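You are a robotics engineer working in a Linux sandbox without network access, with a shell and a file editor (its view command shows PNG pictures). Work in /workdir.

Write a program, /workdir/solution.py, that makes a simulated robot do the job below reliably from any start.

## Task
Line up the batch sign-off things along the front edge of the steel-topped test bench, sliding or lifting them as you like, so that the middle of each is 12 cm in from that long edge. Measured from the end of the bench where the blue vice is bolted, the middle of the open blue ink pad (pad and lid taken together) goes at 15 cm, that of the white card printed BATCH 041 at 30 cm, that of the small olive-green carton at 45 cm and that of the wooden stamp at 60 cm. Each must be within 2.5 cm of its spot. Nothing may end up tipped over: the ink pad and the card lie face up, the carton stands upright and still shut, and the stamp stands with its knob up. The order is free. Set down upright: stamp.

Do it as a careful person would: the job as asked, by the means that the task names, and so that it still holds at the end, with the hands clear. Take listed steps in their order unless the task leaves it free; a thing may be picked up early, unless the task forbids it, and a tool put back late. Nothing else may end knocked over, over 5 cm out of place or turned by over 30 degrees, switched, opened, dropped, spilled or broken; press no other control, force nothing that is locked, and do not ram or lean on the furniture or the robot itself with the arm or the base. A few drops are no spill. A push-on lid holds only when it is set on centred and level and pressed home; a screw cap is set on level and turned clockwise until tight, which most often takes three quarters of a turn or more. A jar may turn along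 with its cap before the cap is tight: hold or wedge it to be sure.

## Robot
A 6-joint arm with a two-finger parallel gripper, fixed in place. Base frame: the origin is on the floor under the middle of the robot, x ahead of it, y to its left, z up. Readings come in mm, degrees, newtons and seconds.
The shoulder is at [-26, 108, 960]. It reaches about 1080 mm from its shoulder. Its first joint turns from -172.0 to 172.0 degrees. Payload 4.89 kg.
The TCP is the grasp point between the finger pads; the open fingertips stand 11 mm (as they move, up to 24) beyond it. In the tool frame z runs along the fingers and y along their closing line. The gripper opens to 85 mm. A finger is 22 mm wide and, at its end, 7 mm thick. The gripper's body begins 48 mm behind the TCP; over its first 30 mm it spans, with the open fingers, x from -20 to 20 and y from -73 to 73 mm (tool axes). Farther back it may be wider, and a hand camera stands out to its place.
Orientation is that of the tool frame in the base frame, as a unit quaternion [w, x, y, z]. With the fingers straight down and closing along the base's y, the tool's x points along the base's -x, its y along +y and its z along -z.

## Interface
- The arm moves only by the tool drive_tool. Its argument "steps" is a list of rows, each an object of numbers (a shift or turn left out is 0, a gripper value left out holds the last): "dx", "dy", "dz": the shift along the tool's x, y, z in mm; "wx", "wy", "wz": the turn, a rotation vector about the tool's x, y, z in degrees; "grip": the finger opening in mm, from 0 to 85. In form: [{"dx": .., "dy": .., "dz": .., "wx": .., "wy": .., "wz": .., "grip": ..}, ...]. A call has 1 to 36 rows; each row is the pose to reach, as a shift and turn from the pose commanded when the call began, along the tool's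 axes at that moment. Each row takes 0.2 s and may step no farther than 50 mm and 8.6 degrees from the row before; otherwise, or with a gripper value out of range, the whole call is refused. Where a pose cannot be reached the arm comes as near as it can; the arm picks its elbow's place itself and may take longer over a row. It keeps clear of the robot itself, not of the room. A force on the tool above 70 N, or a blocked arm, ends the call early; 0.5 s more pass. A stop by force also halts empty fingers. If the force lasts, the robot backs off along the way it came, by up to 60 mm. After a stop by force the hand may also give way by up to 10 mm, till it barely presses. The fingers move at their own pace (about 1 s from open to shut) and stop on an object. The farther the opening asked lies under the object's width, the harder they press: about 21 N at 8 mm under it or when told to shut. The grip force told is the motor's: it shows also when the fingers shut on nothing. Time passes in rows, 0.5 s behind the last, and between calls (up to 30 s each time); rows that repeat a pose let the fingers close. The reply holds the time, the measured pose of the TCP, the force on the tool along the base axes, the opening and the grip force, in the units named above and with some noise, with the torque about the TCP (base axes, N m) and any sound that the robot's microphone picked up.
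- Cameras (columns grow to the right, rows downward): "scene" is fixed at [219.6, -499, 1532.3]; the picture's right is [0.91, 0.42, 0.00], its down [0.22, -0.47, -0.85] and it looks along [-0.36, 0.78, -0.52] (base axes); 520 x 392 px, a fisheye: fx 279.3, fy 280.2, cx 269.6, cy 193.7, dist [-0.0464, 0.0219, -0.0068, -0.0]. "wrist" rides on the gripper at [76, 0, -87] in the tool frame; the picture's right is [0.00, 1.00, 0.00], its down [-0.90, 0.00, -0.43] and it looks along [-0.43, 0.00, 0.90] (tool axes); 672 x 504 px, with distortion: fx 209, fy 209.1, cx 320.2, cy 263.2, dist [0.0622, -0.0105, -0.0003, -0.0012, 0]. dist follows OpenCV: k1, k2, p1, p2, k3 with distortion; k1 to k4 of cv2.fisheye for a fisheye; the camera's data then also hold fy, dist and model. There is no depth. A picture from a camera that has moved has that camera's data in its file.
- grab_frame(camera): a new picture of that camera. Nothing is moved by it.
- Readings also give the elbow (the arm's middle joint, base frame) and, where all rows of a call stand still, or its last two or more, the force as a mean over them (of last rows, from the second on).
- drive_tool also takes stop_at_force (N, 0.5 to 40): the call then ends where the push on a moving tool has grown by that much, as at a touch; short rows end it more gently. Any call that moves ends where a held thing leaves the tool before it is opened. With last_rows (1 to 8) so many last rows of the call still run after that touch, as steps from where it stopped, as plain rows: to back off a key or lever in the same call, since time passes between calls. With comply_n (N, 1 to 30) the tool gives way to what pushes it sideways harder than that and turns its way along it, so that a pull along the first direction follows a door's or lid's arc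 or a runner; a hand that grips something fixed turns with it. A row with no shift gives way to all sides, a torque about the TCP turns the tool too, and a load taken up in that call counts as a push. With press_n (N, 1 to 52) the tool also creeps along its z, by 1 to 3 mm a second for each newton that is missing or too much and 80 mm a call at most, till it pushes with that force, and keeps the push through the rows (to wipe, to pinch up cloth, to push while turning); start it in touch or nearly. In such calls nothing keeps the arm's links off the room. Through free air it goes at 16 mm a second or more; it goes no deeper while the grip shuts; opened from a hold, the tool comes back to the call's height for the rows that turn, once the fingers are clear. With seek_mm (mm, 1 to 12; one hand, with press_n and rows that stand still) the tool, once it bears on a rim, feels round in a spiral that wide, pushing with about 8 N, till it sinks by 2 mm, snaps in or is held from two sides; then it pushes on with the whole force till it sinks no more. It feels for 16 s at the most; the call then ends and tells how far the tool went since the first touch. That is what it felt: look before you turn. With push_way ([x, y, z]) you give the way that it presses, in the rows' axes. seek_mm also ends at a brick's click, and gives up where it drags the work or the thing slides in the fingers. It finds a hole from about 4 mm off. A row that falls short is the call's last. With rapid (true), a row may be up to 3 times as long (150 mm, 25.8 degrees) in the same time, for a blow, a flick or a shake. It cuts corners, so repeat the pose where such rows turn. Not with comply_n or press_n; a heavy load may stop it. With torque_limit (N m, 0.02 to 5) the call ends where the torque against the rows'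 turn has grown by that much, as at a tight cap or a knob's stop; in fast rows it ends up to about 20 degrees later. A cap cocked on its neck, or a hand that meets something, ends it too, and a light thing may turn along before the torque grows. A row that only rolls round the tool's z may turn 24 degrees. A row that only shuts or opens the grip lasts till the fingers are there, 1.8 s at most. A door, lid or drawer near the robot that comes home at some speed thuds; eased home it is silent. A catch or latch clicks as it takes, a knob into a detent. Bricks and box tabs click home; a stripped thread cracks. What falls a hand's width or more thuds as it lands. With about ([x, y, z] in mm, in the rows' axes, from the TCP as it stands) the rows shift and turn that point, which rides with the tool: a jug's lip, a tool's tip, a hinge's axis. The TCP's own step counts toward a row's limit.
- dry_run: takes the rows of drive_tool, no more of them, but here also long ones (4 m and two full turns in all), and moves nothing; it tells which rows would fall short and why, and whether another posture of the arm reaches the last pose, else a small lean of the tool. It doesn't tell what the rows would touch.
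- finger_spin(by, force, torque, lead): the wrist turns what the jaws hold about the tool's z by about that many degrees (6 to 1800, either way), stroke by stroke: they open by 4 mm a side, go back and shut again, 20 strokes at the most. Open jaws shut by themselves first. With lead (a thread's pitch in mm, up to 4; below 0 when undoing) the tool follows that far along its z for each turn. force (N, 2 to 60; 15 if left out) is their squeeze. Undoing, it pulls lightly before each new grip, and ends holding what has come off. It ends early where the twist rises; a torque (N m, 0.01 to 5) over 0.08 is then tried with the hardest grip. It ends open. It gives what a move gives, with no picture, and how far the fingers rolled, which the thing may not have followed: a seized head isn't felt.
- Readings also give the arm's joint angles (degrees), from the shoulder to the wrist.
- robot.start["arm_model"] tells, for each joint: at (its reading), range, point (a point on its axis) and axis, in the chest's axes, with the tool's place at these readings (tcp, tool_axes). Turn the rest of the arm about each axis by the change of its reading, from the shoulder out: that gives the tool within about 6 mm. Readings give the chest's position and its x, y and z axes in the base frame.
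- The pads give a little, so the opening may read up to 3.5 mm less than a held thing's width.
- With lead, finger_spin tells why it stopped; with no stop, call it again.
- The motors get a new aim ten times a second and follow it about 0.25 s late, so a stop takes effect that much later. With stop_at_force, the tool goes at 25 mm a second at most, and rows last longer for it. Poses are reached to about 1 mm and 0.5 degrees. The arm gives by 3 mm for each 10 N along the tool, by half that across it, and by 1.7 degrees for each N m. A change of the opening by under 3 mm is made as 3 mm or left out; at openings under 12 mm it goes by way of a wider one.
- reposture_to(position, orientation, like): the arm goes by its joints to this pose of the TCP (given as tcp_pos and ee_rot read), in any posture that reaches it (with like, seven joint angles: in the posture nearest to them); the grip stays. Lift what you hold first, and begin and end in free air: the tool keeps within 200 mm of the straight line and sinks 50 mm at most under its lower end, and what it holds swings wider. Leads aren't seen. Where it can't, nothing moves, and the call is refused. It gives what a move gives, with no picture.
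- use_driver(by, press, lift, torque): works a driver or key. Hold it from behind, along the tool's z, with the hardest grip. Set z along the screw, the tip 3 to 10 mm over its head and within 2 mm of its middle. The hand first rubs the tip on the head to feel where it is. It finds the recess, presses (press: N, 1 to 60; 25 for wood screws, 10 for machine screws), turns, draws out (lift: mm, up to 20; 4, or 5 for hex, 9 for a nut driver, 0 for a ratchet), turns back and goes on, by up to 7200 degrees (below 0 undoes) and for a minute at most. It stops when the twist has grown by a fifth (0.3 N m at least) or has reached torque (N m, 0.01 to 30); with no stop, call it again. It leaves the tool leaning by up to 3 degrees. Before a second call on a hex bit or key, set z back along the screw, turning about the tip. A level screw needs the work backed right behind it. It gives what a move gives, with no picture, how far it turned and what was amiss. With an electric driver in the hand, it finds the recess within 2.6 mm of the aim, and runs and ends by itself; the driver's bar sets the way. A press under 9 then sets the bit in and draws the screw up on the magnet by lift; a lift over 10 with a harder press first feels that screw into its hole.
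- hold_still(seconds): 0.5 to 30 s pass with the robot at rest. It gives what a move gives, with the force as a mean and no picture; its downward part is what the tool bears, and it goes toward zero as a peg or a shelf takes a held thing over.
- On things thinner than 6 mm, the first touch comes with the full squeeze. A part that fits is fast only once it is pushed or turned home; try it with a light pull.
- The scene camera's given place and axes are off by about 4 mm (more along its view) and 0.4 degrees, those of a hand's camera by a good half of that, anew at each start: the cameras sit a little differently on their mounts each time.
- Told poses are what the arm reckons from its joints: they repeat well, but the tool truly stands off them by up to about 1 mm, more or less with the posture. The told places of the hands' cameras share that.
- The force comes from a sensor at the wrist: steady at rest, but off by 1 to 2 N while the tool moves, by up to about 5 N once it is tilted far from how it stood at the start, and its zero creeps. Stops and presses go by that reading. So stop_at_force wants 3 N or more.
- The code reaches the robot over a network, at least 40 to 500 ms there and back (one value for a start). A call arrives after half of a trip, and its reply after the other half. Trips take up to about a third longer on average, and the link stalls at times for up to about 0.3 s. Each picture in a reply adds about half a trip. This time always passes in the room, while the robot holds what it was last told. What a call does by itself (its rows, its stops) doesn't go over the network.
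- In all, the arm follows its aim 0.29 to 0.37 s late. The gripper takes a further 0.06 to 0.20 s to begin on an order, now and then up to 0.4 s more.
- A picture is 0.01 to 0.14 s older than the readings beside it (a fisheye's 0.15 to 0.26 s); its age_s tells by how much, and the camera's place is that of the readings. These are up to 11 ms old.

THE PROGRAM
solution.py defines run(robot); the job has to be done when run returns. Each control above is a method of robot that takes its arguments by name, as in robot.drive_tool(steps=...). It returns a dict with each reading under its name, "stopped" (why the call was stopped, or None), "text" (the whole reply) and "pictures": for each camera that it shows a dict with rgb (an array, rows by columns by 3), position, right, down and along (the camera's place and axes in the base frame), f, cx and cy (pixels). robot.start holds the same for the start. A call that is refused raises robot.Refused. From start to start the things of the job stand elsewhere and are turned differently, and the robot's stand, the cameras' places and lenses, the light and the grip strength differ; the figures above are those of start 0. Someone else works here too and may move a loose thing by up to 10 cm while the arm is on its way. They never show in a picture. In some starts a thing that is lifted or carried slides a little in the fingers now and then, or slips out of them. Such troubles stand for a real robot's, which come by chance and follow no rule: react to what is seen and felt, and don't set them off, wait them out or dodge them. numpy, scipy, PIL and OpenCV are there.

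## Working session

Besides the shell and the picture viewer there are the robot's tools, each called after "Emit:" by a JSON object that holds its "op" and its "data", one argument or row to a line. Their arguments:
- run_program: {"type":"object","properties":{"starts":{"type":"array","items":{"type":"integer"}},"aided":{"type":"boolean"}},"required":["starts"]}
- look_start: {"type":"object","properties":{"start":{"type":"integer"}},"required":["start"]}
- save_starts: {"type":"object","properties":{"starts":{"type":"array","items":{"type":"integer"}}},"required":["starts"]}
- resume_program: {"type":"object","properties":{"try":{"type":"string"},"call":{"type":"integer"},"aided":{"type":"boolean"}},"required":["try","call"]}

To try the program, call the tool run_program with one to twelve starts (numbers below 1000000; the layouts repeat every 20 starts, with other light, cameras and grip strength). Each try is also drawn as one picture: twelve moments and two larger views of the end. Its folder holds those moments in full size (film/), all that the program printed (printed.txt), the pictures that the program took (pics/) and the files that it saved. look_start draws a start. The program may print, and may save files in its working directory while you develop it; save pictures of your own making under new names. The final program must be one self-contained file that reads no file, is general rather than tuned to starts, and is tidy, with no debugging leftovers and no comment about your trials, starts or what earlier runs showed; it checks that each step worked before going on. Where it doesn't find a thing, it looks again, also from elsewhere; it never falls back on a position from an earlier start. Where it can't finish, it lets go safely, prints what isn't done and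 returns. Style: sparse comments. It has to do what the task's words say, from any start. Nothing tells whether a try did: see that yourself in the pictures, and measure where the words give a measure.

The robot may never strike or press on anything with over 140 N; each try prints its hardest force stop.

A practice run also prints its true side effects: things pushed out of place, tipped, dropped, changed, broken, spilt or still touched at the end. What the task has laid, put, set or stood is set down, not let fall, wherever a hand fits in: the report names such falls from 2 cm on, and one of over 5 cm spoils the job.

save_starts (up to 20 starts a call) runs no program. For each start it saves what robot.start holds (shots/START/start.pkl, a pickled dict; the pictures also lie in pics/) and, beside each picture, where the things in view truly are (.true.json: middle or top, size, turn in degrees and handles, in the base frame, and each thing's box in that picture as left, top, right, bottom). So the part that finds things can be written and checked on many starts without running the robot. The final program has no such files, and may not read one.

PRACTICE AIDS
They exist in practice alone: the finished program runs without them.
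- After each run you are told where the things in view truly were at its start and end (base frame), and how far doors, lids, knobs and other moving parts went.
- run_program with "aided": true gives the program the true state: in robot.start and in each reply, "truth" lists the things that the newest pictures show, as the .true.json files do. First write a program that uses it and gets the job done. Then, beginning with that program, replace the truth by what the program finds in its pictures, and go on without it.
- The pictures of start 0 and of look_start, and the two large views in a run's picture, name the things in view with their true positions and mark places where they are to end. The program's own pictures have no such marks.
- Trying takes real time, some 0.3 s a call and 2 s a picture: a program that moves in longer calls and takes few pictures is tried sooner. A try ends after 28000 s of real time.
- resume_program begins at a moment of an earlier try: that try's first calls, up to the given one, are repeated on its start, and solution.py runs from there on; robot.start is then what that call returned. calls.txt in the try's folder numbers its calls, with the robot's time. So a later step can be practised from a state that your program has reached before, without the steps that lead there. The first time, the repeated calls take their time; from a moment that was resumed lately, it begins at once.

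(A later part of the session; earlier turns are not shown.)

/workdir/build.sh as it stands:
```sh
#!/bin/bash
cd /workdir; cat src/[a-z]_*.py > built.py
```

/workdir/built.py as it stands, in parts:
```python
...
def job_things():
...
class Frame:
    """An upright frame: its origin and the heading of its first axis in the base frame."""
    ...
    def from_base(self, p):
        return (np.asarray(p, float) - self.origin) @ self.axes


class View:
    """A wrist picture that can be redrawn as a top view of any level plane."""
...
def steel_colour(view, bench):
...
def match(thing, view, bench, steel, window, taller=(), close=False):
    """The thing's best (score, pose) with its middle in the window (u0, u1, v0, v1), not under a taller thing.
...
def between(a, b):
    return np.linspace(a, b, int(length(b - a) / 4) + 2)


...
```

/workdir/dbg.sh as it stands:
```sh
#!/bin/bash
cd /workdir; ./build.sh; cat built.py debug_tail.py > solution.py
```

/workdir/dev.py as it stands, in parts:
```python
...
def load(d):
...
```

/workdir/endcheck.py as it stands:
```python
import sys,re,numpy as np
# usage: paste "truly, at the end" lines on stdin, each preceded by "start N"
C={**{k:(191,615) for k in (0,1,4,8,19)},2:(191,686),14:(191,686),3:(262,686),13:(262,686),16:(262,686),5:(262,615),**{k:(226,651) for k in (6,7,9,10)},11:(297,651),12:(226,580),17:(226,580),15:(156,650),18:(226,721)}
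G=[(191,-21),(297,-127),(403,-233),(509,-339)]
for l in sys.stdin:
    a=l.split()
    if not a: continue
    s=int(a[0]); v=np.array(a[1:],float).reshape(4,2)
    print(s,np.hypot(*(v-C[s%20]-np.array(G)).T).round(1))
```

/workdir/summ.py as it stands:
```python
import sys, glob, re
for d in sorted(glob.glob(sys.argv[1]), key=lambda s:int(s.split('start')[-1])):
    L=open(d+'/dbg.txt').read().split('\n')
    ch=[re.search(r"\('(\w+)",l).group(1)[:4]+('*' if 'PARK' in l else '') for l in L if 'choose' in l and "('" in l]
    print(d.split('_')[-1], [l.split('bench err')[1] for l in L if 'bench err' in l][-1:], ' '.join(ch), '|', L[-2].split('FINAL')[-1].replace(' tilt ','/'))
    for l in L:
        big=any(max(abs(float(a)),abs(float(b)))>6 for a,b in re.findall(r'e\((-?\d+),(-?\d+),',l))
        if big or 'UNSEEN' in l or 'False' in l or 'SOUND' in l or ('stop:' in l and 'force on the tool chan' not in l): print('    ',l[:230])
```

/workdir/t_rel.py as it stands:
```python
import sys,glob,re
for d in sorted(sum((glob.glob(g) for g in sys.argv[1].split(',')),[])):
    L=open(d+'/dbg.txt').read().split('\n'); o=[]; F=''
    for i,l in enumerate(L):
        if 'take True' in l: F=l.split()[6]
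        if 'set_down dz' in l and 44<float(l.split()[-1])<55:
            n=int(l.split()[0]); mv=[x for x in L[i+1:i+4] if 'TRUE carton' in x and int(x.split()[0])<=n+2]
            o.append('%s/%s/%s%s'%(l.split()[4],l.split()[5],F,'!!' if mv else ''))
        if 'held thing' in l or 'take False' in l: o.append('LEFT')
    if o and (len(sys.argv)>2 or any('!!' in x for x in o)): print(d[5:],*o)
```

```bash
cd /workdir; python3 summ.py 'runs/022_*' | cut -c1-220; python3 t_rel.py 'runs/022_*' all
```

```text
start110 [' [ 2.  -0.2 -1.3] -0.02 side -2.0 rise 5.5'] ink batc cart stam batc |  ink pad 5/0 | batch card 2/0 | carton 1/0 | stamp 5/0 | stamp 61/0 pics 32 cpu 21
      80  185.4 survey ink pad [144 119  90] e(-7,2,0) | batch card [293 125   0] e(-3,1,0) | carton [447 122   0] e(-0,2,-1) | stamp [781  49 130] e(-1,1,-0) | stamp none
start111 [' [ 3.1  1.  -1.6] -0.02 side 0.1 rise 4.0'] batc* cart* ink batc cart stam |  ink pad 7/0 | batch card 1/0 | carton 3/0 | stamp 4/0 | stamp 62/0 pics 38 cpu 28
start112 [' [ 4.3 -5.4 -1. ] -0.02 side -1.6 rise -3.3'] batc* ink batc cart stam |  ink pad 6/0 | batch card 7/0 | carton 9/0 | stamp 8/0 | stamp 58/0 pics 34 cpu 23
start113 [' [ 2.3 -0.6 -0.2] -0.02 side 0.7 rise 1.4'] ink ink batc cart stam batc |  ink pad 5/0 | batch card 1/0 | carton 2/0 | stamp 5/0 | stamp 60/0 pics 35 cpu 21
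      27   59.3 approach False ink pad [599  75 116] e(-2,2,-0)
start114 [' [ 4.1 -2.8 -0.4] -0.01 side -2.9 rise -1.5'] ink batc cart stam |  ink pad 7/0 | batch card 2/0 | carton 3/0 | stamp 4/0 | stamp 61/0 pics 28 cpu 19
start115 [' [ 1.3 -4.2 -1.8] 0.08 side -2.4 rise 4.2'] ink batc cart stam |  ink pad 4/0 | batch card 2/0 | carton 3/0 | stamp 4/0 | stamp 62/0 pics 28 cpu 19
start116 [' [ 3.  -1.4 -1.3] -0.01 side -2.0 rise 2.0'] batc* ink batc cart stam |  ink pad 5/0 | batch card 1/0 | carton 2/0 | stamp 3/0 | stamp 62/0 pics 33 cpu 23
start117 [' [ 2.3 -3.7 -1.5] -0.06 side 2.2 rise -0.4'] batc* ink batc cart stam |  ink pad 5/0 | batch card 2/0 | carton 5/0 | stamp 5/0 | stamp 61/0 pics 32 cpu 21
start118 [' [ 3.1 -2.1 -1.2] -0.05 side -0.3 rise 2.8'] ink batc cart stam stam |  ink pad 6/0 | batch card 2/0 | carton 3/0 | stamp 4/0 | stamp 61/0 pics 32 cpu 21
      92  197.2     stop: stopped in row 17: the held thing left the to [737.2, 376.3, 895.2] [-0.4, -0.2, 0.5] 19.6
start119 [' [ 2.1 -5.8 -0.8] 0.05 side 0.5 rise -3.3'] ink batc cart stam |  ink pad 6/0 | batch card 5/0 | carton 6/0 | stamp 5/0 | stamp 63/0 pics 28 cpu 18
022_start110 0.2/49.1/25.7
022_start111 0.2/49.1/19.7 0.5/50.7/24.4
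022_start112 0.0/49.7/14.8
022_start113 0.2/49.1/17.2
022_start114 0.6/49.2/18.0
022_start115 0.2/49.7/18.5
022_start116 0.1/49.6/19.8
022_start117 0.5/49.3/19.6
022_start118 0.1/49.2/13.3 LEFT
022_start119 0.0/49.6/11.8
```

```bash
cd /workdir; ./build.sh; cp built.py solution.py; awk 'length>120' solution.py | wc -l; grep -n "truth\|pickle\|open(" solution.py; diff solution_v2.py solution.py; cp solution.py solution_v3.py
```

```text
0
340c340
< def rough_matches(thing, maps, us, vs, allowed, count=3):
---
> def rough_matches(thing, maps, us, vs, allowed, floor, count=3):
356c356
<     peaks = np.argwhere((best == ndimage.maximum_filter(best, 7)) & allowed[::2, ::2] & (best > thing.sure / 2))
---
>     peaks = np.argwhere((best == ndimage.maximum_filter(best, 7)) & allowed[::2, ::2] & (best > floor))
384c384
<     for start in rough_matches(thing, maps, us, vs, allowed):
---
>     for start in rough_matches(thing, maps, us, vs, allowed, thing.sure / (3 if close else 2)):
```

Emit:
{"op": "run_program", "data": {
  "starts": [5310,7731,12052,23453,40014,61235,88816,130017,250018,777779]
}}

```text
start 5310: the program ran to its end; ended at 273 s after 115 calls; force stops 0; side effects: none; picture: runs/023_start5310/film.png
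truly, at the start (base frame, mm): ink pad middle [848.0, 275.0, 828.0], turned -110.0 degrees; front of the test bench top [919.0, 142.0, 820.0], turned -135.0 degrees; batch card middle [609.0, 535.0, 821.0], turned -115.0 degrees; small carton middle [707.0, 410.0, 861.0], turned -105.0 degrees; rubber stamp middle [814.0, 130.0, 859.0], turned -95.0 degrees; small carton flap middle [707.0, 411.0, 904.0], turned to -0.0 degrees (shut 0.0, open 100.0)
truly, at the end (base frame, mm): ink pad middle [417.0, 623.0, 828.0], turned -135.0 degrees; front of the test bench top [919.0, 142.0, 820.0], turned -135.0 degrees; batch card middle [522.0, 525.0, 821.0], turned -135.0 degrees; small carton middle [627.0, 418.0, 861.0], turned -135.0 degrees; rubber stamp middle [738.0, 308.0, 859.0], turned -50.0 degrees; small carton flap middle [628.0, 419.0, 905.0], turned to 0.7 degrees (shut 0.0, open 100.0); dust cap middle [987.0, 396.0, 889.0], turned -135.0 degrees; pass tray middle [901.0, 477.0, 840.0], turned -135.0 degrees; passed valve middle [898.0, 483.0, 831.0], turned -47.0 degrees; passed valve middle [880.0, 504.0, 831.0], turned -53.0 degrees; passed valve middle [921.0, 467.0, 831.0], turned -46.0 degrees; capped sample valve middle [987.0, 396.0, 862.0], turned -135.0 degrees; reject tray middle [810.0, 569.0, 840.0], turned -135.0 degrees; rejected valve middle [799.0, 566.0, 831.0], turned -37.0 degrees; capped sample valve middle [1021.0, 362.0, 862.0], turned -135.0 degrees; sample valve middle [1018.0, 427.0, 862.0], turned -135.0 degrees
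truly, parts that move: small carton flap turns from 0 (shut) to 100 (open) degrees: -0 at the start, -0 to 0.7 on the way, 0.7 at the end; vice crank turns from 0 (shut) to 2520 (open) degrees: 0 at the start, 0 to 0 on the way, 0 at the end; bench scale tare button slides from 0 (shut) to 2 (open) mm: -0 at the start, -0 to -0 on the way, -0 at the end; vice jaw slides from 0 (shut) to 28 (open) mm: 0 at the start, 0 to 0 on the way, 0 at the end; tally button slides from 0 (shut) to 4 (open) mm: -0 at the start, -0 to -0 on the way, -0 at the end; tally zero button slides from 0 (shut) to 4 (open) mm: -0 at the start, -0 to -0 on the way, -0 at the end
The ink pad is in place, 1 mm from its spot.
The batch card is in place, 6 mm from its spot.
The carton is in place, 4 mm from its spot.
The stamp is in place, 2 mm from its spot.

start 7731: the program ran to its end; ended at 400 s after 179 calls; force stops 0; side effects: none; picture: runs/023_start7731/film.png
truly, at the start (base frame, mm): ink pad middle [855.0, 235.0, 828.0], turned -110.0 degrees; front of the test bench top [990.0, 141.0, 820.0], turned -135.0 degrees; batch card middle [630.0, 455.0, 821.0], turned -115.0 degrees; small carton middle [719.0, 350.0, 861.0], turned -105.0 degrees; rubber stamp middle [906.0, 78.0, 859.0], turned -95.0 degrees
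truly, at the end (base frame, mm): ink pad middle [489.0, 624.0, 828.0], turned -135.0 degrees; front of the test bench top [990.0, 141.0, 820.0], turned -135.0 degrees; batch card middle [594.0, 522.0, 821.0], turned -134.0 degrees; small carton middle [700.0, 417.0, 861.0], turned -135.0 degrees; vice crank middle [590.0, 788.0, 914.0], turned to 0.0 degrees (shut 0.0, open 2520.0); vice jaw middle [679.0, 877.0, 874.0], slid to 0.0 (shut 0.0, open 28.0); small carton flap middle [701.0, 417.0, 904.0], turned to -0.0 degrees (shut 0.0, open 100.0); bench scale middle [817.0, 767.0, 829.0], turned -45.0 degrees; rejected valve middle [870.0, 566.0, 831.0], turned -37.0 degrees; reject tray middle [880.0, 569.0, 840.0], turned -135.0 degrees; top bench drawer middle [663.0, 605.0, 615.0], slid to 0.0 (shut 0.0, open 380.0)
truly, parts that move: small carton flap turns from 0 (shut) to 100 (open) degrees: -0 at the start, -0 to 0.5 on the way, -0 at the end; vice crank turns from 0 (shut) to 2520 (open) degrees: 0 at the start, 0 to 0 on the way, 0 at the end; bench scale tare button slides from 0 (shut) to 2 (open) mm: -0 at the start, -0 to -0 on the way, -0 at the end; vice jaw slides from 0 (shut) to 28 (open) mm: 0 at the start, 0 to 0 on the way, 0 at the end; top bench drawer slides from 0 (shut) to 380 (open) mm: 0 at the start, 0 to 0 on the way, 0 at the end; tally button slides from 0 (shut) to 4 (open) mm: -0 at the start, -0 to -0 on the way, -0 at the end; tally zero button slides from 0 (shut) to 4 (open) mm: -0 at the start, -0 to -0 on the way, -0 at the end
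The ink pad is in place, 1 mm from its spot.
The batch card is in place, 6 mm from its spot.
The carton is in place, 6 mm from its spot.
The stamp is in place, 1 mm from its spot.

start 12052: the program ran to its end; ended at 326 s after 145 calls; force stops 0; side effects: none; picture: runs/023_start12052/film.png
truly, at the start (base frame, mm): ink pad middle [792.0, 227.0, 828.0], turned -110.0 degrees; front of the test bench top [919.0, 71.0, 820.0], turned -135.0 degrees; batch card middle [582.0, 387.0, 821.0], turned -115.0 degrees; small carton middle [707.0, 340.0, 861.0], turned -105.0 degrees; rubber stamp middle [884.0, 16.0, 859.0], turned -95.0 degrees; small carton flap middle [707.0, 340.0, 904.0], turned to -0.0 degrees (shut 0.0, open 100.0)
truly, at the end (base frame, mm): ink pad middle [418.0, 553.0, 828.0], turned -135.0 degrees; batch card middle [525.0, 444.0, 821.0], turned -135.0 degrees; small carton middle [628.0, 336.0, 861.0], turned -135.0 degrees; vice crank middle [520.0, 718.0, 914.0], turned to 0.0 degrees (shut 0.0, open 2520.0); vice jaw middle [608.0, 807.0, 874.0], slid to 0.0 (shut 0.0, open 28.0); small carton flap middle [628.0, 337.0, 904.0], turned to 0.3 degrees (shut 0.0, open 100.0); bench scale middle [746.0, 697.0, 829.0], turned -45.0 degrees; rejected valve middle [799.0, 495.0, 831.0], turned -37.0 degrees; reject tray middle [810.0, 499.0, 840.0], turned -135.0 degrees
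truly, parts that move: small carton flap turns from 0 (shut) to 100 (open) degrees: -0 at the start, -0 to 0.3 on the way, 0.3 at the end; vice crank turns from 0 (shut) to 2520 (open) degrees: 0 at the start, 0 to 0 on the way, 0 at the end; bench scale tare button slides from 0 (shut) to 2 (open) mm: -0 at the start, -0 to -0 on the way, -0 at the end; vice jaw slides from 0 (shut) to 28 (open) mm: 0 at the start, 0 to 0 on the way, 0 at the end; tally button slides from 0 (shut) to 4 (open) mm: -0 at the start, -0 to -0 on the way, -0 at the end; tally zero button slides from 0 (shut) to 4 (open) mm: -0 at the start, -0 to -0 on the way, -0 at the end; gauge lifting knob slides from 0 (shut) to 40 (open) mm: -0 at the start, -0 to -0 on the way, -0 at the end; top bench drawer slides from 0 (shut) to 380 (open) mm: 0 at the start, 0 to 0 on the way, 0 at the end
The ink pad is in place, 3 mm from its spot.
The batch card is in place, 3 mm from its spot.
The carton is in place, 6 mm from its spot.
The stamp is in place, 5 mm from its spot.

start 23453: the program ran to its end; ended at 206 s after 99 calls; force stops 0; side effects: none; picture: runs/023_start23453/film.png
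truly, at the start (base frame, mm): ink pad middle [827.0, 333.0, 828.0], turned -110.0 degrees; front of the test bench top [955.0, 177.0, 820.0], turned -135.0 degrees; batch card middle [650.0, 597.0, 821.0], turned -115.0 degrees; small carton middle [758.0, 502.0, 861.0], turned -105.0 degrees; rubber stamp middle [862.0, 176.0, 859.0], turned -95.0 degrees; small carton flap middle [758.0, 503.0, 904.0], turned to -0.0 degrees (shut 0.0, open 100.0)
truly, at the end (base frame, mm): ink pad middle [452.0, 660.0, 828.0], turned -135.0 degrees; batch card middle [558.0, 557.0, 821.0], turned -135.0 degrees; small carton middle [663.0, 451.0, 861.0], turned -135.0 degrees; rubber stamp middle [772.0, 341.0, 859.0], turned -46.0 degrees; vice crank middle [555.0, 824.0, 914.0], turned to 0.0 degrees (shut 0.0, open 2520.0); vice jaw middle [644.0, 913.0, 874.0], slid to 0.0 (shut 0.0, open 28.0); small carton flap middle [663.0, 451.0, 904.0], turned to 0.1 degrees (shut 0.0, open 100.0); bench scale middle [781.0, 803.0, 829.0], turned -45.0 degrees; rejected valve middle [822.0, 627.0, 831.0], turned -40.0 degrees; rejected valve middle [835.0, 601.0, 831.0], turned -37.0 degrees; reject tray middle [845.0, 605.0, 840.0], turned -135.0 degrees; top bench drawer middle [628.0, 641.0, 615.0], slid to 0.0 (shut 0.0, open 380.0)
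truly, parts that move: small carton flap turns from 0 (shut) to 100 (open) degrees: -0 at the start, -0 to 0.1 on the way, 0.1 at the end; vice crank turns from 0 (shut) to 2520 (open) degrees: 0 at the start, 0 to 0 on the way, 0 at the end; bench scale tare button slides from 0 (shut) to 2 (open) mm: -0 at the start, -0 to -0 on the way, -0 at the end; vice jaw slides from 0 (shut) to 28 (open) mm: 0 at the start, 0 to 0 on the way, 0 at the end; tally button slides from 0 (shut) to 4 (open) mm: -0 at the start, -0 to -0 on the way, -0 at the end; tally zero button slides from 0 (shut) to 4 (open) mm: -0 at the start, -0 to -0 on the way, -0 at the end; top bench drawer slides from 0 (shut) to 380 (open) mm: 0 at the start, 0 to 0 on the way, 0 at the end
The ink pad is in place, 0 mm from its spot.
The batch card is in place, 7 mm from its spot.
The carton is in place, 5 mm from its spot.
The stamp is in place, 1 mm from its spot.

start 40014: the program ran to its end; ended at 254 s after 113 calls; force stops 0; side effects: none; picture: runs/023_start40014/film.png
truly, at the start (base frame, mm): ink pad middle [756.0, 332.0, 828.0], turned -110.0 degrees; front of the test bench top [884.0, 177.0, 820.0], turned -135.0 degrees; batch card middle [590.0, 610.0, 821.0], turned -115.0 degrees; small carton middle [672.0, 445.0, 861.0], turned -105.0 degrees; rubber stamp middle [823.0, 209.0, 859.0], turned -95.0 degrees; small carton flap middle [672.0, 446.0, 904.0], turned to -0.0 degrees (shut 0.0, open 100.0)
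truly, at the end (base frame, mm): ink pad middle [381.0, 660.0, 828.0], turned -135.0 degrees; front of the test bench top [884.0, 177.0, 820.0], turned -135.0 degrees; batch card middle [492.0, 557.0, 821.0], turned -133.0 degrees; small carton middle [593.0, 451.0, 861.0], turned -135.0 degrees; rubber stamp middle [701.0, 342.0, 859.0], turned -42.0 degrees; vice crank middle [484.0, 824.0, 914.0], turned to 0.0 degrees (shut 0.0, open 2520.0); vice jaw middle [573.0, 913.0, 874.0], slid to 0.0 (shut 0.0, open 28.0); small carton flap middle [594.0, 452.0, 904.0], turned to 0.1 degrees (shut 0.0, open 100.0); bench scale middle [711.0, 803.0, 829.0], turned -45.0 degrees; rejected valve middle [764.0, 601.0, 831.0], turned -37.0 degrees; reject tray middle [774.0, 605.0, 840.0], turned -135.0 degrees; top bench drawer middle [557.0, 640.0, 615.0], slid to 0.0 (shut 0.0, open 380.0)
truly, parts that move: small carton flap turns from 0 (shut) to 100 (open) degrees: -0 at the start, -0 to 0.1 on the way, 0.1 at the end; bench scale tare button slides from 0 (shut) to 2 (open) mm: -0 at the start, -0 to -0 on the way, -0 at the end; vice crank turns from 0 (shut) to 2520 (open) degrees: 0 at the start, 0 to 0 on the way, 0 at the end; vice jaw slides from 0 (shut) to 28 (open) mm: 0 at the start, 0 to 0 on the way, 0 at the end; tally button slides from 0 (shut) to 4 (open) mm: -0 at the start, -0 to -0 on the way, -0 at the end; tally zero button slides from 0 (shut) to 4 (open) mm: -0 at the start, -0 to -0 on the way, -0 at the end; top bench drawer slides from 0 (shut) to 380 (open) mm: 0 at the start, 0 to 0 on the way, 0 at the end; gauge lifting knob slides from 0 (shut) to 40 (open) mm: -0 at the start, -0 to -0 on the way, -0 at the end
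The ink pad is in place, 1 mm from its spot.
The batch card is in place, 6 mm from its spot.
The carton is in place, 4 mm from its spot.
The stamp is in place, 1 mm from its spot.

start 61235: the program ran to its end; ended at 246 s after 100 calls; force stops 0; side effects: none; picture: runs/023_start61235/film.png
truly, at the start (base frame, mm): ink pad middle [721.0, 297.0, 828.0], turned -110.0 degrees; front of the test bench top [849.0, 142.0, 820.0], turned -135.0 degrees; batch card middle [566.0, 588.0, 821.0], turned -115.0 degrees; small carton middle [636.0, 483.0, 861.0], turned -105.0 degrees; rubber stamp middle [805.0, 155.0, 859.0], turned -95.0 degrees; small carton flap middle [636.0, 484.0, 904.0], turned to -0.0 degrees (shut 0.0, open 100.0)
truly, at the end (base frame, mm): ink pad middle [347.0, 625.0, 828.0], turned -135.0 degrees; batch card middle [453.0, 516.0, 821.0], turned -135.0 degrees; small carton middle [557.0, 410.0, 861.0], turned -135.0 degrees; rubber stamp middle [662.0, 308.0, 859.0], turned -46.0 degrees; vice crank middle [449.0, 789.0, 914.0], turned to 0.0 degrees (shut 0.0, open 2520.0); vice jaw middle [538.0, 877.0, 874.0], slid to 0.0 (shut 0.0, open 28.0); small carton flap middle [558.0, 410.0, 904.0], turned to 0.1 degrees (shut 0.0, open 100.0); bench scale middle [675.0, 767.0, 829.0], turned -45.0 degrees; rejected valve middle [729.0, 566.0, 831.0], turned -37.0 degrees; reject tray middle [739.0, 569.0, 840.0], turned -135.0 degrees; top bench drawer middle [522.0, 605.0, 615.0], slid to 0.0 (shut 0.0, open 380.0)
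truly, parts that move: small carton flap turns from 0 (shut) to 100 (open) degrees: -0 at the start, -0 to 0.2 on the way, 0.1 at the end; bench scale tare button slides from 0 (shut) to 2 (open) mm: -0 at the start, -0 to -0 on the way, -0 at the end; vice crank turns from 0 (shut) to 2520 (open) degrees: 0 at the start, 0 to 0 on the way, 0 at the end; vice jaw slides from 0 (shut) to 28 (open) mm: 0 at the start, 0 to 0 on the way, 0 at the end; tally button slides from 0 (shut) to 4 (open) mm: -0 at the start, -0 to -0 on the way, -0 at the end; tally zero button slides from 0 (shut) to 4 (open) mm: -0 at the start, -0 to -0 on the way, -0 at the end; top bench drawer slides from 0 (shut) to 380 (open) mm: 0 at the start, 0 to 0 on the way, 0 at the end
The ink pad is in place, 0 mm from its spot.
The batch card is in place, 2 mm from its spot.
The carton is in place, 3 mm from its spot.
The stamp is in place, 3 mm from its spot.

start 88816: the program ran to its end; ended at 359 s after 149 calls; force stops 0; side effects: none; picture: runs/023_start88816/film.png
truly, at the start (base frame, mm): ink pad middle [827.0, 333.0, 828.0], turned -110.0 degrees; front of the test bench top [955.0, 177.0, 820.0], turned -135.0 degrees; batch card middle [623.0, 576.0, 821.0], turned -115.0 degrees; small carton middle [742.0, 446.0, 861.0], turned -105.0 degrees; rubber stamp middle [905.0, 143.0, 859.0], turned -95.0 degrees; small carton flap middle [743.0, 446.0, 904.0], turned to -0.0 degrees (shut 0.0, open 100.0)
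truly, at the end (base frame, mm): ink pad middle [453.0, 660.0, 828.0], turned -135.0 degrees; batch card middle [559.0, 555.0, 821.0], turned -132.0 degrees; small carton middle [664.0, 451.0, 861.0], turned -135.0 degrees; rubber stamp middle [774.0, 344.0, 859.0], turned -46.0 degrees; vice crank middle [555.0, 824.0, 914.0], turned to 0.0 degrees (shut 0.0, open 2520.0); vice jaw middle [644.0, 913.0, 874.0], slid to 0.0 (shut 0.0, open 28.0); small carton flap middle [665.0, 452.0, 904.0], turned to 0.3 degrees (shut 0.0, open 100.0); bench scale middle [781.0, 803.0, 829.0], turned -45.0 degrees; rejected valve middle [835.0, 601.0, 831.0], turned -37.0 degrees; reject tray middle [845.0, 605.0, 840.0], turned -135.0 degrees; top bench drawer middle [628.0, 641.0, 615.0], slid to 0.0 (shut 0.0, open 380.0)
truly, parts that move: small carton flap turns from 0 (shut) to 100 (open) degrees: -0 at the start, -0 to 0.4 on the way, 0.3 at the end; vice crank turns from 0 (shut) to 2520 (open) degrees: 0 at the start, 0 to 0 on the way, 0 at the end; bench scale tare button slides from 0 (shut) to 2 (open) mm: -0 at the start, -0 to -0 on the way, -0 at the end; vice jaw slides from 0 (shut) to 28 (open) mm: 0 at the start, 0 to 0 on the way, 0 at the end; tally button slides from 0 (shut) to 4 (open) mm: -0 at the start, -0 to -0 on the way, -0 at the end; tally zero button slides from 0 (shut) to 4 (open) mm: -0 at the start, -0 to -0 on the way, -0 at the end; top bench drawer slides from 0 (shut) to 380 (open) mm: 0 at the start, 0 to 0 on the way, 0 at the end; top left parts drawer slides from 0 (shut) to 110 (open) mm: 0 at the start, 0 to 0 on the way, 0 at the end
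The ink pad is in place, 1 mm from its spot.
The batch card is in place, 5 mm from its spot.
The carton is in place, 4 mm from its spot.
The stamp is in place, 2 mm from its spot.

start 130017: the program ran to its end; ended at 270 s after 117 calls; force stops 0; side effects: none; picture: runs/023_start130017/film.png
truly, at the start (base frame, mm): ink pad middle [792.0, 226.0, 828.0], turned -110.0 degrees; front of the test bench top [919.0, 71.0, 820.0], turned -135.0 degrees; batch card middle [606.0, 415.0, 821.0], turned -115.0 degrees; small carton middle [729.0, 383.0, 861.0], turned -105.0 degrees; rubber stamp middle [745.0, 91.0, 859.0], turned -95.0 degrees; vice crank middle [520.0, 718.0, 914.0], turned to 0.0 degrees (shut 0.0, open 2520.0)
truly, at the end (base frame, mm): ink pad middle [418.0, 553.0, 828.0], turned -135.0 degrees; front of the test bench top [919.0, 71.0, 820.0], turned -135.0 degrees; batch card middle [526.0, 450.0, 821.0], turned -135.0 degrees; small carton middle [631.0, 341.0, 861.0], turned -135.0 degrees; rubber stamp middle [737.0, 234.0, 859.0], turned -49.0 degrees; vice crank middle [520.0, 718.0, 914.0], turned to 0.0 degrees (shut 0.0, open 2520.0); vice jaw middle [609.0, 807.0, 874.0], slid to 0.0 (shut 0.0, open 28.0); small carton flap middle [631.0, 341.0, 904.0], turned to 0.5 degrees (shut 0.0, open 100.0); bench scale middle [746.0, 697.0, 829.0], turned -45.0 degrees; rejected valve middle [800.0, 495.0, 831.0], turned -37.0 degrees; reject tray middle [810.0, 499.0, 840.0], turned -135.0 degrees; top bench drawer middle [592.0, 534.0, 615.0], slid to 0.0 (shut 0.0, open 380.0)
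truly, parts that move: vice crank turns from 0 (shut) to 2520 (open) degrees: 0 at the start, 0 to 0 on the way, 0 at the end; small carton flap turns from 0 (shut) to 100 (open) degrees: -0 at the start, -0 to 0.5 on the way, 0.5 at the end; bench scale tare button slides from 0 (shut) to 2 (open) mm: -0 at the start, -0 to -0 on the way, -0 at the end; vice jaw slides from 0 (shut) to 28 (open) mm: 0 at the start, 0 to 0 on the way, 0 at the end; tally button slides from 0 (shut) to 4 (open) mm: -0 at the start, -0 to -0 on the way, -0 at the end; tally zero button slides from 0 (shut) to 4 (open) mm: -0 at the start, -0 to -0 on the way, -0 at the end; top bench drawer slides from 0 (shut) to 380 (open) mm: 0 at the start, 0 to 0 on the way, 0 at the end; middle bench drawer slides from 0 (shut) to 380 (open) mm: 0 at the start, 0 to 0 on the way, 0 at the end
The ink pad is in place, 1 mm from its spot.
The batch card is in place, 3 mm from its spot.
The carton is in place, 1 mm from its spot.
The stamp is in place, 2 mm from its spot.

start 250018: the program ran to its end; ended at 241 s after 98 calls; force stops 0; side effects: none; picture: runs/023_start250018/film.png
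truly, at the start (base frame, mm): ink pad middle [810.0, 378.0, 828.0], turned -110.0 degrees; front of the test bench top [919.0, 212.0, 820.0], turned -135.0 degrees; batch card middle [622.0, 665.0, 821.0], turned -115.0 degrees; small carton middle [701.0, 503.0, 861.0], turned -105.0 degrees; rubber stamp middle [844.0, 209.0, 859.0], turned -95.0 degrees; small carton flap middle [702.0, 504.0, 904.0], turned to -0.0 degrees (shut 0.0, open 100.0)
truly, at the end (base frame, mm): ink pad middle [420.0, 693.0, 828.0], turned -135.0 degrees; batch card middle [526.0, 593.0, 821.0], turned -135.0 degrees; small carton middle [628.0, 483.0, 861.0], turned -135.0 degrees; vice crank middle [520.0, 859.0, 914.0], turned to 0.0 degrees (shut 0.0, open 2520.0); vice jaw middle [609.0, 948.0, 874.0], slid to 0.0 (shut 0.0, open 28.0); small carton flap middle [629.0, 483.0, 904.0], turned to 0.3 degrees (shut 0.0, open 100.0); bench scale middle [746.0, 838.0, 829.0], turned -45.0 degrees; rejected valve middle [787.0, 662.0, 831.0], turned -40.0 degrees; rejected valve middle [800.0, 636.0, 831.0], turned -37.0 degrees; reject tray middle [810.0, 640.0, 840.0], turned -135.0 degrees
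truly, parts that move: small carton flap turns from 0 (shut) to 100 (open) degrees: -0 at the start, -0 to 0.3 on the way, 0.3 at the end; bench scale tare button slides from 0 (shut) to 2 (open) mm: -0 at the start, -0 to -0 on the way, -0 at the end; vice crank turns from 0 (shut) to 2520 (open) degrees: 0 at the start, 0 to 0 on the way, 0 at the end; vice jaw slides from 0 (shut) to 28 (open) mm: 0 at the start, 0 to 0 on the way, 0 at the end; tally button slides from 0 (shut) to 4 (open) mm: -0 at the start, -0 to -0 on the way, -0 at the end; tally zero button slides from 0 (shut) to 4 (open) mm: -0 at the start, -0 to -0 on the way, -0 at the end
The ink pad is in place, 4 mm from its spot.
The batch card is in place, 5 mm from its spot.
The carton is in place, 3 mm from its spot.
The stamp is in place, 1 mm from its spot.

start 777779: the program ran to its end; ended at 274 s after 131 calls; force stops 0; side effects: none; picture: runs/023_start777779/film.png
truly, at the start (base frame, mm): ink pad middle [795.0, 265.0, 828.0], turned -110.0 degrees; front of the test bench top [884.0, 106.0, 820.0], turned -135.0 degrees; batch card middle [554.0, 521.0, 821.0], turned -115.0 degrees; small carton middle [672.0, 375.0, 861.0], turned -105.0 degrees; rubber stamp middle [834.0, 93.0, 859.0], turned -95.0 degrees
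truly, at the end (base frame, mm): ink pad middle [382.0, 588.0, 828.0], turned -135.0 degrees; batch card middle [490.0, 485.0, 821.0], turned -135.0 degrees; small carton middle [591.0, 375.0, 861.0], turned -134.0 degrees; rubber stamp middle [695.0, 273.0, 859.0], turned -46.0 degrees; vice crank middle [484.0, 753.0, 914.0], turned to 0.0 degrees (shut 0.0, open 2520.0); vice jaw middle [573.0, 842.0, 874.0], slid to 0.0 (shut 0.0, open 28.0); small carton flap middle [592.0, 375.0, 905.0], turned to 0.8 degrees (shut 0.0, open 100.0); bench scale middle [710.0, 732.0, 829.0], turned -45.0 degrees; rejected valve middle [764.0, 530.0, 831.0], turned -37.0 degrees; reject tray middle [774.0, 534.0, 840.0], turned -135.0 degrees; top bench drawer middle [557.0, 570.0, 615.0], slid to 0.0 (shut 0.0, open 380.0)
truly, parts that move: small carton flap turns from 0 (shut) to 100 (open) degrees: -0 at the start, -0 to 0.8 on the way, 0.8 at the end; vice crank turns from 0 (shut) to 2520 (open) degrees: 0 at the start, 0 to 0 on the way, 0 at the end; bench scale tare button slides from 0 (shut) to 2 (open) mm: -0 at the start, -0 to -0 on the way, -0 at the end; vice jaw slides from 0 (shut) to 28 (open) mm: 0 at the start, 0 to 0 on the way, 0 at the end; tally button slides from 0 (shut) to 4 (open) mm: -0 at the start, -0 to -0 on the way, -0 at the end; tally zero button slides from 0 (shut) to 4 (open) mm: -0 at the start, -0 to -0 on the way, -0 at the end; gauge lifting knob slides from 0 (shut) to 40 (open) mm: -0 at the start, -0 to -0 on the way, -0 at the end; top bench drawer slides from 0 (shut) to 380 (open) mm: 0 at the start, 0 to 0 on the way, 0 at the end
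The ink pad is in place, 2 mm from its spot.
The batch card is in place, 4 mm from its spot.
The carton is in place, 4 mm from its spot.
The stamp is in place, 6 mm from its spot.
```

```bash
cd /workdir; python3 endcheck.py <<'E'
5310 417 623 522 525 627 418 738 308
7731 489 624 594 522 700 417 0 0
12052 418 553 525 444 628 336 0 0
23453 452 660 558 557 663 451 772 341
40014 381 660 492 557 593 451 701 342
61235 347 625 453 516 557 410 662 308
88816 453 660 559 555 664 451 774 344
130017 418 553 526 450 631 341 737 234
250018 420 693 526 593 628 483 0 0
777779 382 588 490 485 591 375 695 273
E
cat > story.py <<'E'
"""Where the things stood in the high pictures of an unaided try (true bench frame), and the low stops in between."""
import sys,glob,json
from t_bias import *
def story(d):
    n=int(d.split('start')[-1]); fr=Frame(np.r_[C[n%20],820.],-45)
    T=job_things(); last={}; out=[]; tint=None
    for f in sorted(glob.glob(d+'/pics/*_wrist.json'))[2:]:
        j=json.load(open(f)); j['rgb']=cv2.imread(f[:-4]+'png')[...,::-1]; v=View(j); e=fr.from_base(v.position)
        k=f.split('/')[-1][:3]
        if e[2]<215:
            out.append('v' if e[2]>135 else 'V'); continue
        c=steel_colour(v,fr)
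        if c is None: continue
        if tint is None: tint=c/c[1]
        for t in T:
            w=np.array([max(e[0]-e[2],0),e[0]+e[2],0,330])
            s,p=match(t,v,fr,tint*c[1],w)
            if s>=t.sure and np.hypot(*(p[:2]-e[:2]))/(e[2]-t.looks[0][1])<t.slant:
                name=t.name[:4]+'FALLEN'*t.fallen
                if name not in last or np.hypot(*(last[name]-p[:2]))>7: out.append('[%s %s %d,%d]'%(k,name,*p[:2]))
                last[name]=p[:2]
    return '%d %s  END stamp %s'%(n,''.join(out),last['stam'].round())
if __name__=='__main__':
    with Pool(2) as p:
        for s in p.imap(story,sum((sorted(glob.glob(g)) for g in sys.argv[1:]),[])): print(s)
E
OMP_NUM_THREADS=1 python3 story.py 'runs/023_*'
```

```text
5310 [7.  1.4 2.  5. ]
7731 [  6.1   2.    1.  864.3]
12052 [  6.1   9.2  11.  773.5]
23453 [5.1 2.2 2.8 6.1]
40014 [5.1 4.5 2.2 5.1]
61235 [4.  7.  7.3 4.2]
88816 [5.  4.  2.2 4.2]
130017 [6.1 4.2 6.3 7.3]
250018 [  7.6   3.2   5.1 828.3]
777779 [6.  3.6 7.6 5.8]
12052 [005 cart 515,165][007 batc 393,108][010 ink  654,145][013 stam 865,60]vvV[046 batc 378,209]v[060 ink  700,73]vV[082 ink  170,109][082 batc 381,209]vV[110 ink  157,112]vV[132 batc 309,110]v[155 cart 458,107][160 stam 860,66]v[175 stam 608,108]  END stamp [608. 108.]
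130017 [005 ink  647,148][005 cart 494,214][007 batc 384,151][013 stam 714,21]vV[046 batc 346,230]vV[076 ink  154,117]vV[101 batc 302,118]v[124 cart 454,115]v[145 stam 604,115]  END stamp [605. 116.]
23453 [005 ink  644,148][005 batc 337,210][005 cart 478,217][010 batc 340,210][013 stam 784,62]vV[053 ink  151,116]vV[077 batc 300,118]v[101 cart 449,116]v[123 stam 603,115]  END stamp [603. 116.]
250018 [005 ink  654,170][005 batc 317,239][005 cart 488,182][013 stam 798,74]vV[053 ink  155,117]vV[079 batc 300,121]v[103 cart 451,115]v[125 stam 602,115]  END stamp [603. 116.]
40014 [005 ink  649,150][005 batc 335,230][005 cart 510,171][013 stam 784,109][026 batc 509,123]vV[051 ink  152,118][051 batc 336,230]vV[071 batc 292,141]vV[095 batc 303,123]v[118 cart 450,120]v[139 stam 603,118]  END stamp [603. 119.]
5310 [005 ink  699,175][005 batc 352,190][005 cart 507,171][013 stam 784,49]vV[053 ink  152,118]vV[078 batc 298,123]v[102 cart 448,120]v[124 stam 603,119]vV  END stamp [604. 120.]
61235 [005 ink  647,146][005 batc 335,241][005 cart 457,216][013 stam 810,103]vV[054 ink  153,114]vvV[081 batc 304,112]vv[105 cart 454,111]v[127 stam 601,111]  END stamp [601. 112.]
7731 [005 cart 509,87][007 batc 373,97][010 ink  688,101][013 stam 835,26][027 cart 516,85]vV[051 batc 375,233]v[077 cart 523,224]vV[100 ink  615,102]vV[124 ink  155,118]vV[148 batc 302,118]vv[170 cart 452,120]v[191 stam 739,108]vv[213 stam 603,116]  END stamp [604. 117.]
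777779 [005 ink  676,175][005 batc 321,187][005 cart 511,167][013 stam 822,81]vV[052 ink  664,151]v[063 ink  694,95]vV[087 ink  152,113]vV[117 batc 301,116]v[140 cart 451,111]v[160 stam 596,110]  END stamp [596. 111.]
88816 [005 ink  646,150][005 batc 331,178][005 cart 507,171][013 stam 835,70][026 batc 509,124]vvV[048 batc 371,215]vV[077 ink  152,118]vV[100 batc 362,202]vvVvvV[137 batc 301,118]vv[159 cart 450,119]v[180 stam 602,120]  END stamp [603. 121.]
```

```bash
cd /workdir; ./dbg.sh
```

```text
(no output)
```

Emit:
{"op": "run_program", "data": {
  "starts": [7731,12052,777779,88816,40014],
  "aided": true
}}

```text
start 7731: the program ran to its end; ended at 328 s after 142 calls; force stops 0; side effects: none; picture: runs/024_start7731/film.png
truly, at the start (base frame, mm): ink pad middle [855.0, 235.0, 828.0], turned -110.0 degrees; front of the test bench top [990.0, 141.0, 820.0], turned -135.0 degrees; batch card middle [630.0, 455.0, 821.0], turned -115.0 degrees; small carton middle [719.0, 350.0, 861.0], turned -105.0 degrees; rubber stamp middle [906.0, 78.0, 859.0], turned -95.0 degrees
truly, at the end (base frame, mm): ink pad middle [487.0, 623.0, 828.0], turned -135.0 degrees; front of the test bench top [990.0, 141.0, 820.0], turned -135.0 degrees; batch card middle [593.0, 521.0, 821.0], turned -135.0 degrees; small carton middle [702.0, 416.0, 861.0], turned -135.0 degrees; vice crank middle [590.0, 788.0, 914.0], turned to 0.0 degrees (shut 0.0, open 2520.0); vice jaw middle [679.0, 877.0, 874.0], slid to 0.0 (shut 0.0, open 28.0); small carton flap middle [702.0, 416.0, 904.0], turned to -0.0 degrees (shut 0.0, open 100.0); bench scale middle [817.0, 767.0, 829.0], turned -45.0 degrees; rejected valve middle [870.0, 566.0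, 831.0], turned -37.0 degrees; reject tray middle [880.0, 569.0, 840.0], turned -135.0 degrees; top bench drawer middle [663.0, 605.0, 615.0], slid to 0.0 (shut 0.0, open 380.0)
truly, parts that move: small carton flap turns from 0 (shut) to 100 (open) degrees: -0 at the start, -0 to 0.6 on the way, -0 at the end; vice crank turns from 0 (shut) to 2520 (open) degrees: 0 at the start, 0 to 0 on the way, 0 at the end; bench scale tare button slides from 0 (shut) to 2 (open) mm: -0 at the start, -0 to -0 on the way, -0 at the end; vice jaw slides from 0 (shut) to 28 (open) mm: 0 at the start, 0 to 0 on the way, 0 at the end; top bench drawer slides from 0 (shut) to 380 (open) mm: 0 at the start, 0 to 0 on the way, 0 at the end; tally button slides from 0 (shut) to 4 (open) mm: -0 at the start, -0 to -0 on the way, -0 at the end; tally zero button slides from 0 (shut) to 4 (open) mm: -0 at the start, -0 to -0 on the way, -0 at the end
The ink pad is in place, 2 mm from its spot.
The batch card is in place, 5 mm from its spot.
The carton is in place, 4 mm from its spot.
The stamp is in place, 2 mm from its spot.

start 12052: the program ran to its end; ended at 308 s after 135 calls; force stops 0; side effects: none; picture: runs/024_start12052/film.png
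truly, at the start (base frame, mm): ink pad middle [792.0, 227.0, 828.0], turned -110.0 degrees; front of the test bench top [919.0, 71.0, 820.0], turned -135.0 degrees; batch card middle [582.0, 387.0, 821.0], turned -115.0 degrees; small carton middle [707.0, 340.0, 861.0], turned -105.0 degrees; rubber stamp middle [884.0, 16.0, 859.0], turned -95.0 degrees; small carton flap middle [707.0, 340.0, 904.0], turned to -0.0 degrees (shut 0.0, open 100.0)
truly, at the end (base frame, mm): ink pad middle [419.0, 554.0, 828.0], turned -135.0 degrees; batch card middle [525.0, 444.0, 821.0], turned -134.0 degrees; small carton middle [629.0, 337.0, 861.0], turned -134.0 degrees; vice crank middle [520.0, 718.0, 914.0], turned to 0.0 degrees (shut 0.0, open 2520.0); vice jaw middle [608.0, 807.0, 874.0], slid to 0.0 (shut 0.0, open 28.0); small carton flap middle [630.0, 337.0, 904.0], turned to 0.6 degrees (shut 0.0, open 100.0); bench scale middle [746.0, 697.0, 829.0], turned -45.0 degrees; rejected valve middle [799.0, 495.0, 831.0], turned -37.0 degrees; reject tray middle [810.0, 499.0, 840.0], turned -135.0 degrees
truly, parts that move: small carton flap turns from 0 (shut) to 100 (open) degrees: -0 at the start, -0 to 0.6 on the way, 0.6 at the end; vice crank turns from 0 (shut) to 2520 (open) degrees: 0 at the start, 0 to 0 on the way, 0 at the end; bench scale tare button slides from 0 (shut) to 2 (open) mm: -0 at the start, -0 to -0 on the way, -0 at the end; vice jaw slides from 0 (shut) to 28 (open) mm: 0 at the start, 0 to 0 on the way, 0 at the end; tally button slides from 0 (shut) to 4 (open) mm: -0 at the start, -0 to -0 on the way, -0 at the end; tally zero button slides from 0 (shut) to 4 (open) mm: -0 at the start, -0 to -0 on the way, -0 at the end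; gauge lifting knob slides from 0 (shut) to 40 (open) mm: -0 at the start, -0 to -0 on the way, -0 at the end
The ink pad is in place, 1 mm from its spot.
The batch card is in place, 3 mm from its spot.
The carton is in place, 5 mm from its spot.
The stamp is in place, 5 mm from its spot.

start 777779: the program ran to its end; ended at 219 s after 100 calls; force stops 0; side effects: none; picture: runs/024_start777779/film.png
truly, at the start (base frame, mm): ink pad middle [795.0, 265.0, 828.0], turned -110.0 degrees; front of the test bench top [884.0, 106.0, 820.0], turned -135.0 degrees; batch card middle [554.0, 521.0, 821.0], turned -115.0 degrees; small carton middle [672.0, 375.0, 861.0], turned -105.0 degrees; rubber stamp middle [834.0, 93.0, 859.0], turned -95.0 degrees
truly, at the end (base frame, mm): ink pad middle [382.0, 589.0, 828.0], turned -135.0 degrees; batch card middle [490.0, 486.0, 821.0], turned -134.0 degrees; small carton middle [593.0, 374.0, 861.0], turned -135.0 degrees; rubber stamp middle [695.0, 271.0, 859.0], turned -45.0 degrees; vice crank middle [484.0, 753.0, 914.0], turned to 0.0 degrees (shut 0.0, open 2520.0); vice jaw middle [573.0, 842.0, 874.0], slid to 0.0 (shut 0.0, open 28.0); small carton flap middle [593.0, 375.0, 904.0], turned to 0.6 degrees (shut 0.0, open 100.0); bench scale middle [710.0, 732.0, 829.0], turned -45.0 degrees; rejected valve middle [764.0, 530.0, 831.0], turned -37.0 degrees; reject tray middle [774.0, 534.0, 840.0], turned -135.0 degrees; top bench drawer middle [557.0, 570.0, 615.0], slid to 0.0 (shut 0.0, open 380.0)
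truly, parts that move: small carton flap turns from 0 (shut) to 100 (open) degrees: -0 at the start, -0 to 0.6 on the way, 0.6 at the end; vice crank turns from 0 (shut) to 2520 (open) degrees: 0 at the start, 0 to 0 on the way, 0 at the end; bench scale tare button slides from 0 (shut) to 2 (open) mm: -0 at the start, -0 to -0 on the way, -0 at the end; vice jaw slides from 0 (shut) to 28 (open) mm: 0 at the start, 0 to 0 on the way, 0 at the end; tally button slides from 0 (shut) to 4 (open) mm: -0 at the start, -0 to -0 on the way, -0 at the end; tally zero button slides from 0 (shut) to 4 (open) mm: -0 at the start, -0 to -0 on the way, -0 at the end; gauge lifting knob slides from 0 (shut) to 40 (open) mm: -0 at the start, -0 to -0 on the way, -0 at the end; top bench drawer slides from 0 (shut) to 380 (open) mm: 0 at the start, 0 to 0 on the way, 0 at the end
The ink pad is in place, 1 mm from its spot.
The batch card is in place, 5 mm from its spot.
The carton is in place, 3 mm from its spot.
The stamp is in place, 6 mm from its spot.

start 88816: the program ran to its end; ended at 292 s after 117 calls; force stops 0; side effects: none; picture: runs/024_start88816/film.png
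truly, at the start (base frame, mm): ink pad middle [827.0, 333.0, 828.0], turned -110.0 degrees; front of the test bench top [955.0, 177.0, 820.0], turned -135.0 degrees; batch card middle [623.0, 576.0, 821.0], turned -115.0 degrees; small carton middle [742.0, 446.0, 861.0], turned -105.0 degrees; rubber stamp middle [905.0, 143.0, 859.0], turned -95.0 degrees; small carton flap middle [743.0, 446.0, 904.0], turned to -0.0 degrees (shut 0.0, open 100.0)
truly, at the end (base frame, mm): ink pad middle [453.0, 660.0, 828.0], turned -135.0 degrees; batch card middle [558.0, 560.0, 821.0], turned -134.0 degrees; small carton middle [664.0, 451.0, 861.0], turned -134.0 degrees; rubber stamp middle [773.0, 342.0, 859.0], turned -46.0 degrees; vice crank middle [555.0, 824.0, 914.0], turned to 0.0 degrees (shut 0.0, open 2520.0); vice jaw middle [644.0, 913.0, 874.0], slid to 0.0 (shut 0.0, open 28.0); small carton flap middle [665.0, 452.0, 904.0], turned to 0.4 degrees (shut 0.0, open 100.0); bench scale middle [781.0, 803.0, 829.0], turned -45.0 degrees; rejected valve middle [835.0, 601.0, 831.0], turned -37.0 degrees; reject tray middle [845.0, 605.0, 840.0], turned -135.0 degrees; top bench drawer middle [628.0, 641.0, 615.0], slid to 0.0 (shut 0.0, open 380.0)
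truly, parts that move: small carton flap turns from 0 (shut) to 100 (open) degrees: -0 at the start, -0 to 0.4 on the way, 0.4 at the end; vice crank turns from 0 (shut) to 2520 (open) degrees: 0 at the start, 0 to 0 on the way, 0 at the end; bench scale tare button slides from 0 (shut) to 2 (open) mm: -0 at the start, -0 to -0 on the way, -0 at the end; vice jaw slides from 0 (shut) to 28 (open) mm: 0 at the start, 0 to 0 on the way, 0 at the end; tally button slides from 0 (shut) to 4 (open) mm: -0 at the start, -0 to -0 on the way, -0 at the end; tally zero button slides from 0 (shut) to 4 (open) mm: -0 at the start, -0 to -0 on the way, -0 at the end; top bench drawer slides from 0 (shut) to 380 (open) mm: 0 at the start, 0 to 0 on the way, 0 at the end; gauge lifting knob slides from 0 (shut) to 40 (open) mm: -0 at the start, -0 to -0 on the way, -0 at the end
The ink pad is in place, 0 mm from its spot.
The batch card is in place, 8 mm from its spot.
The carton is in place, 4 mm from its spot.
The stamp is in place, 2 mm from its spot.

start 40014: the program ran to its end; ended at 260 s after 114 calls; force stops 0; side effects: none; picture: runs/024_start40014/film.png
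truly, at the start (base frame, mm): ink pad middle [756.0, 332.0, 828.0], turned -110.0 degrees; front of the test bench top [884.0, 177.0, 820.0], turned -135.0 degrees; batch card middle [590.0, 610.0, 821.0], turned -115.0 degrees; small carton middle [672.0, 445.0, 861.0], turned -105.0 degrees; rubber stamp middle [823.0, 209.0, 859.0], turned -95.0 degrees; small carton flap middle [672.0, 446.0, 904.0], turned to -0.0 degrees (shut 0.0, open 100.0)
truly, at the end (base frame, mm): ink pad middle [381.0, 660.0, 828.0], turned -135.0 degrees; front of the test bench top [884.0, 177.0, 820.0], turned -135.0 degrees; batch card middle [488.0, 559.0, 821.0], turned -135.0 degrees; small carton middle [593.0, 453.0, 861.0], turned -135.0 degrees; rubber stamp middle [702.0, 344.0, 859.0], turned -48.0 degrees; small carton flap middle [593.0, 453.0, 904.0], turned to 0.3 degrees (shut 0.0, open 100.0); dust cap middle [952.0, 431.0, 889.0], turned -135.0 degrees; pass tray middle [866.0, 513.0, 840.0], turned -135.0 degrees; passed valve middle [863.0, 518.0, 831.0], turned -47.0 degrees; passed valve middle [845.0, 540.0, 831.0], turned -53.0 degrees; passed valve middle [886.0, 503.0, 831.0], turned -46.0 degrees; capped sample valve middle [952.0, 431.0, 862.0], turned -135.0 degrees; reject tray middle [774.0, 605.0, 840.0], turned -135.0 degrees; rejected valve middle [764.0, 601.0, 831.0], turned -37.0 degrees; capped sample valve middle [986.0, 397.0, 862.0], turned -135.0 degrees; sample valve middle [983.0, 462.0, 862.0], turned -135.0 degrees
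truly, parts that move: small carton flap turns from 0 (shut) to 100 (open) degrees: -0 at the start, -0 to 0.4 on the way, 0.3 at the end; bench scale tare button slides from 0 (shut) to 2 (open) mm: -0 at the start, -0 to -0 on the way, -0 at the end; vice crank turns from 0 (shut) to 2520 (open) degrees: 0 at the start, 0 to 0 on the way, 0 at the end; vice jaw slides from 0 (shut) to 28 (open) mm: 0 at the start, 0 to 0 on the way, 0 at the end; tally button slides from 0 (shut) to 4 (open) mm: -0 at the start, -0 to -0 on the way, -0 at the end; tally zero button slides from 0 (shut) to 4 (open) mm: -0 at the start, -0 to -0 on the way, -0 at the end; top bench drawer slides from 0 (shut) to 380 (open) mm: 0 at the start, 0 to 0 on the way, 0 at the end
The ink pad is in place, 2 mm from its spot.
The batch card is in place, 5 mm from its spot.
The carton is in place, 2 mm from its spot.
The stamp is in place, 1 mm from its spot.
```

```bash
cd /workdir; cp solution_v3.py solution.py; python3 summ.py 'runs/024_*' | cut -c1-200; grep -h "TRUE batch" runs/024_start40014/dbg.txt; python3 - <<'E'
import cv2,numpy as np,glob
def tiles(d,lo,hi):
    fs=[f for f in sorted(glob.glob(f'runs/023_start{d}/pics/*_wrist.png')) if lo<=int(f.split('/')[-1][:3])<=hi]
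    o=[]
    for f in fs:
        im=cv2.resize(cv2.imread(f)[:380],None,fx=.45,fy=.45); cv2.putText(im,f'{d} '+f.split('/')[-1][:3],(3,165),0,.5,(0,255,255)); o.append(im)
    return o
t=tiles(40014,53,95)+tiles(88816,48,137)
print(len(t))
while len(t)%5: t.append(t[0]*0)
cv2.imwrite('/tmp/m.png',np.vstack([np.hstack(t[i:i+5]) for i in range(0,len(t),5)]))
E
```

```text
start7731 [' [ 3.3 -2.1 -1.4] -0.03 side -1.1 rise 4.6'] batc* cart* ink batc cart stam |  ink pad 6/0 | batch card 2/0 | carton 2/0 | stamp 4/0 | stamp 61/0 pics 39 cpu 28
start12052 [' [ 2.7 -7.2 -1.3] -0.07 side -2.1 rise -4.8'] batc* ink batc cart stam stam |  ink pad 5/0 | batch card 9/0 | carton 10/0 | stamp 9/0 | stamp 57/0 pics 37 cpu 23
      20   50.2 survey ink pad [647 151 115] e(-0,-7,0) | batch card [384 118  20] e(-1,-5,-0) | carton [508 173  30] e(1,-5,-0) | stamp [861  68 130] e(-0,-6,-0) | stamp none
     110  251.8     stop: stopped in row 7: the held thing left the too [840.4, 84.5, 893.8] [0.8, -0.8, 0.5] 19.6
start40014 [' [ 1.7 -1.   0.1] -0.02 side -0.3 rise 1.6'] ink batc cart stam batc |  ink pad 5/0 | batch card 0/0 | carton 1/0 | stamp 3/0 | stamp 62/0 pics 32 cpu 22
start88816 [' [ 2.4 -1.7 -2.1] 0.03 side 0.4 rise 0.9'] batc* ink batc cart stam |  ink pad 5/0 | batch card 2/0 | carton 2/0 | stamp 5/0 | stamp 60/0 pics 33 cpu 23
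start777779 [' [ 1.9 -5.7 -1.1] -0.02 side 1.1 rise -4.8'] ink batc cart stam |  ink pad 5/0 | batch card 3/0 | carton 8/0 | stamp 7/0 | stamp 63/0 pics 28 cpu 19
 52  128.9   TRUE batch card [337. 229.  20.   0.   0.] -> [300. 123.   0.   0.   0.]
35
```

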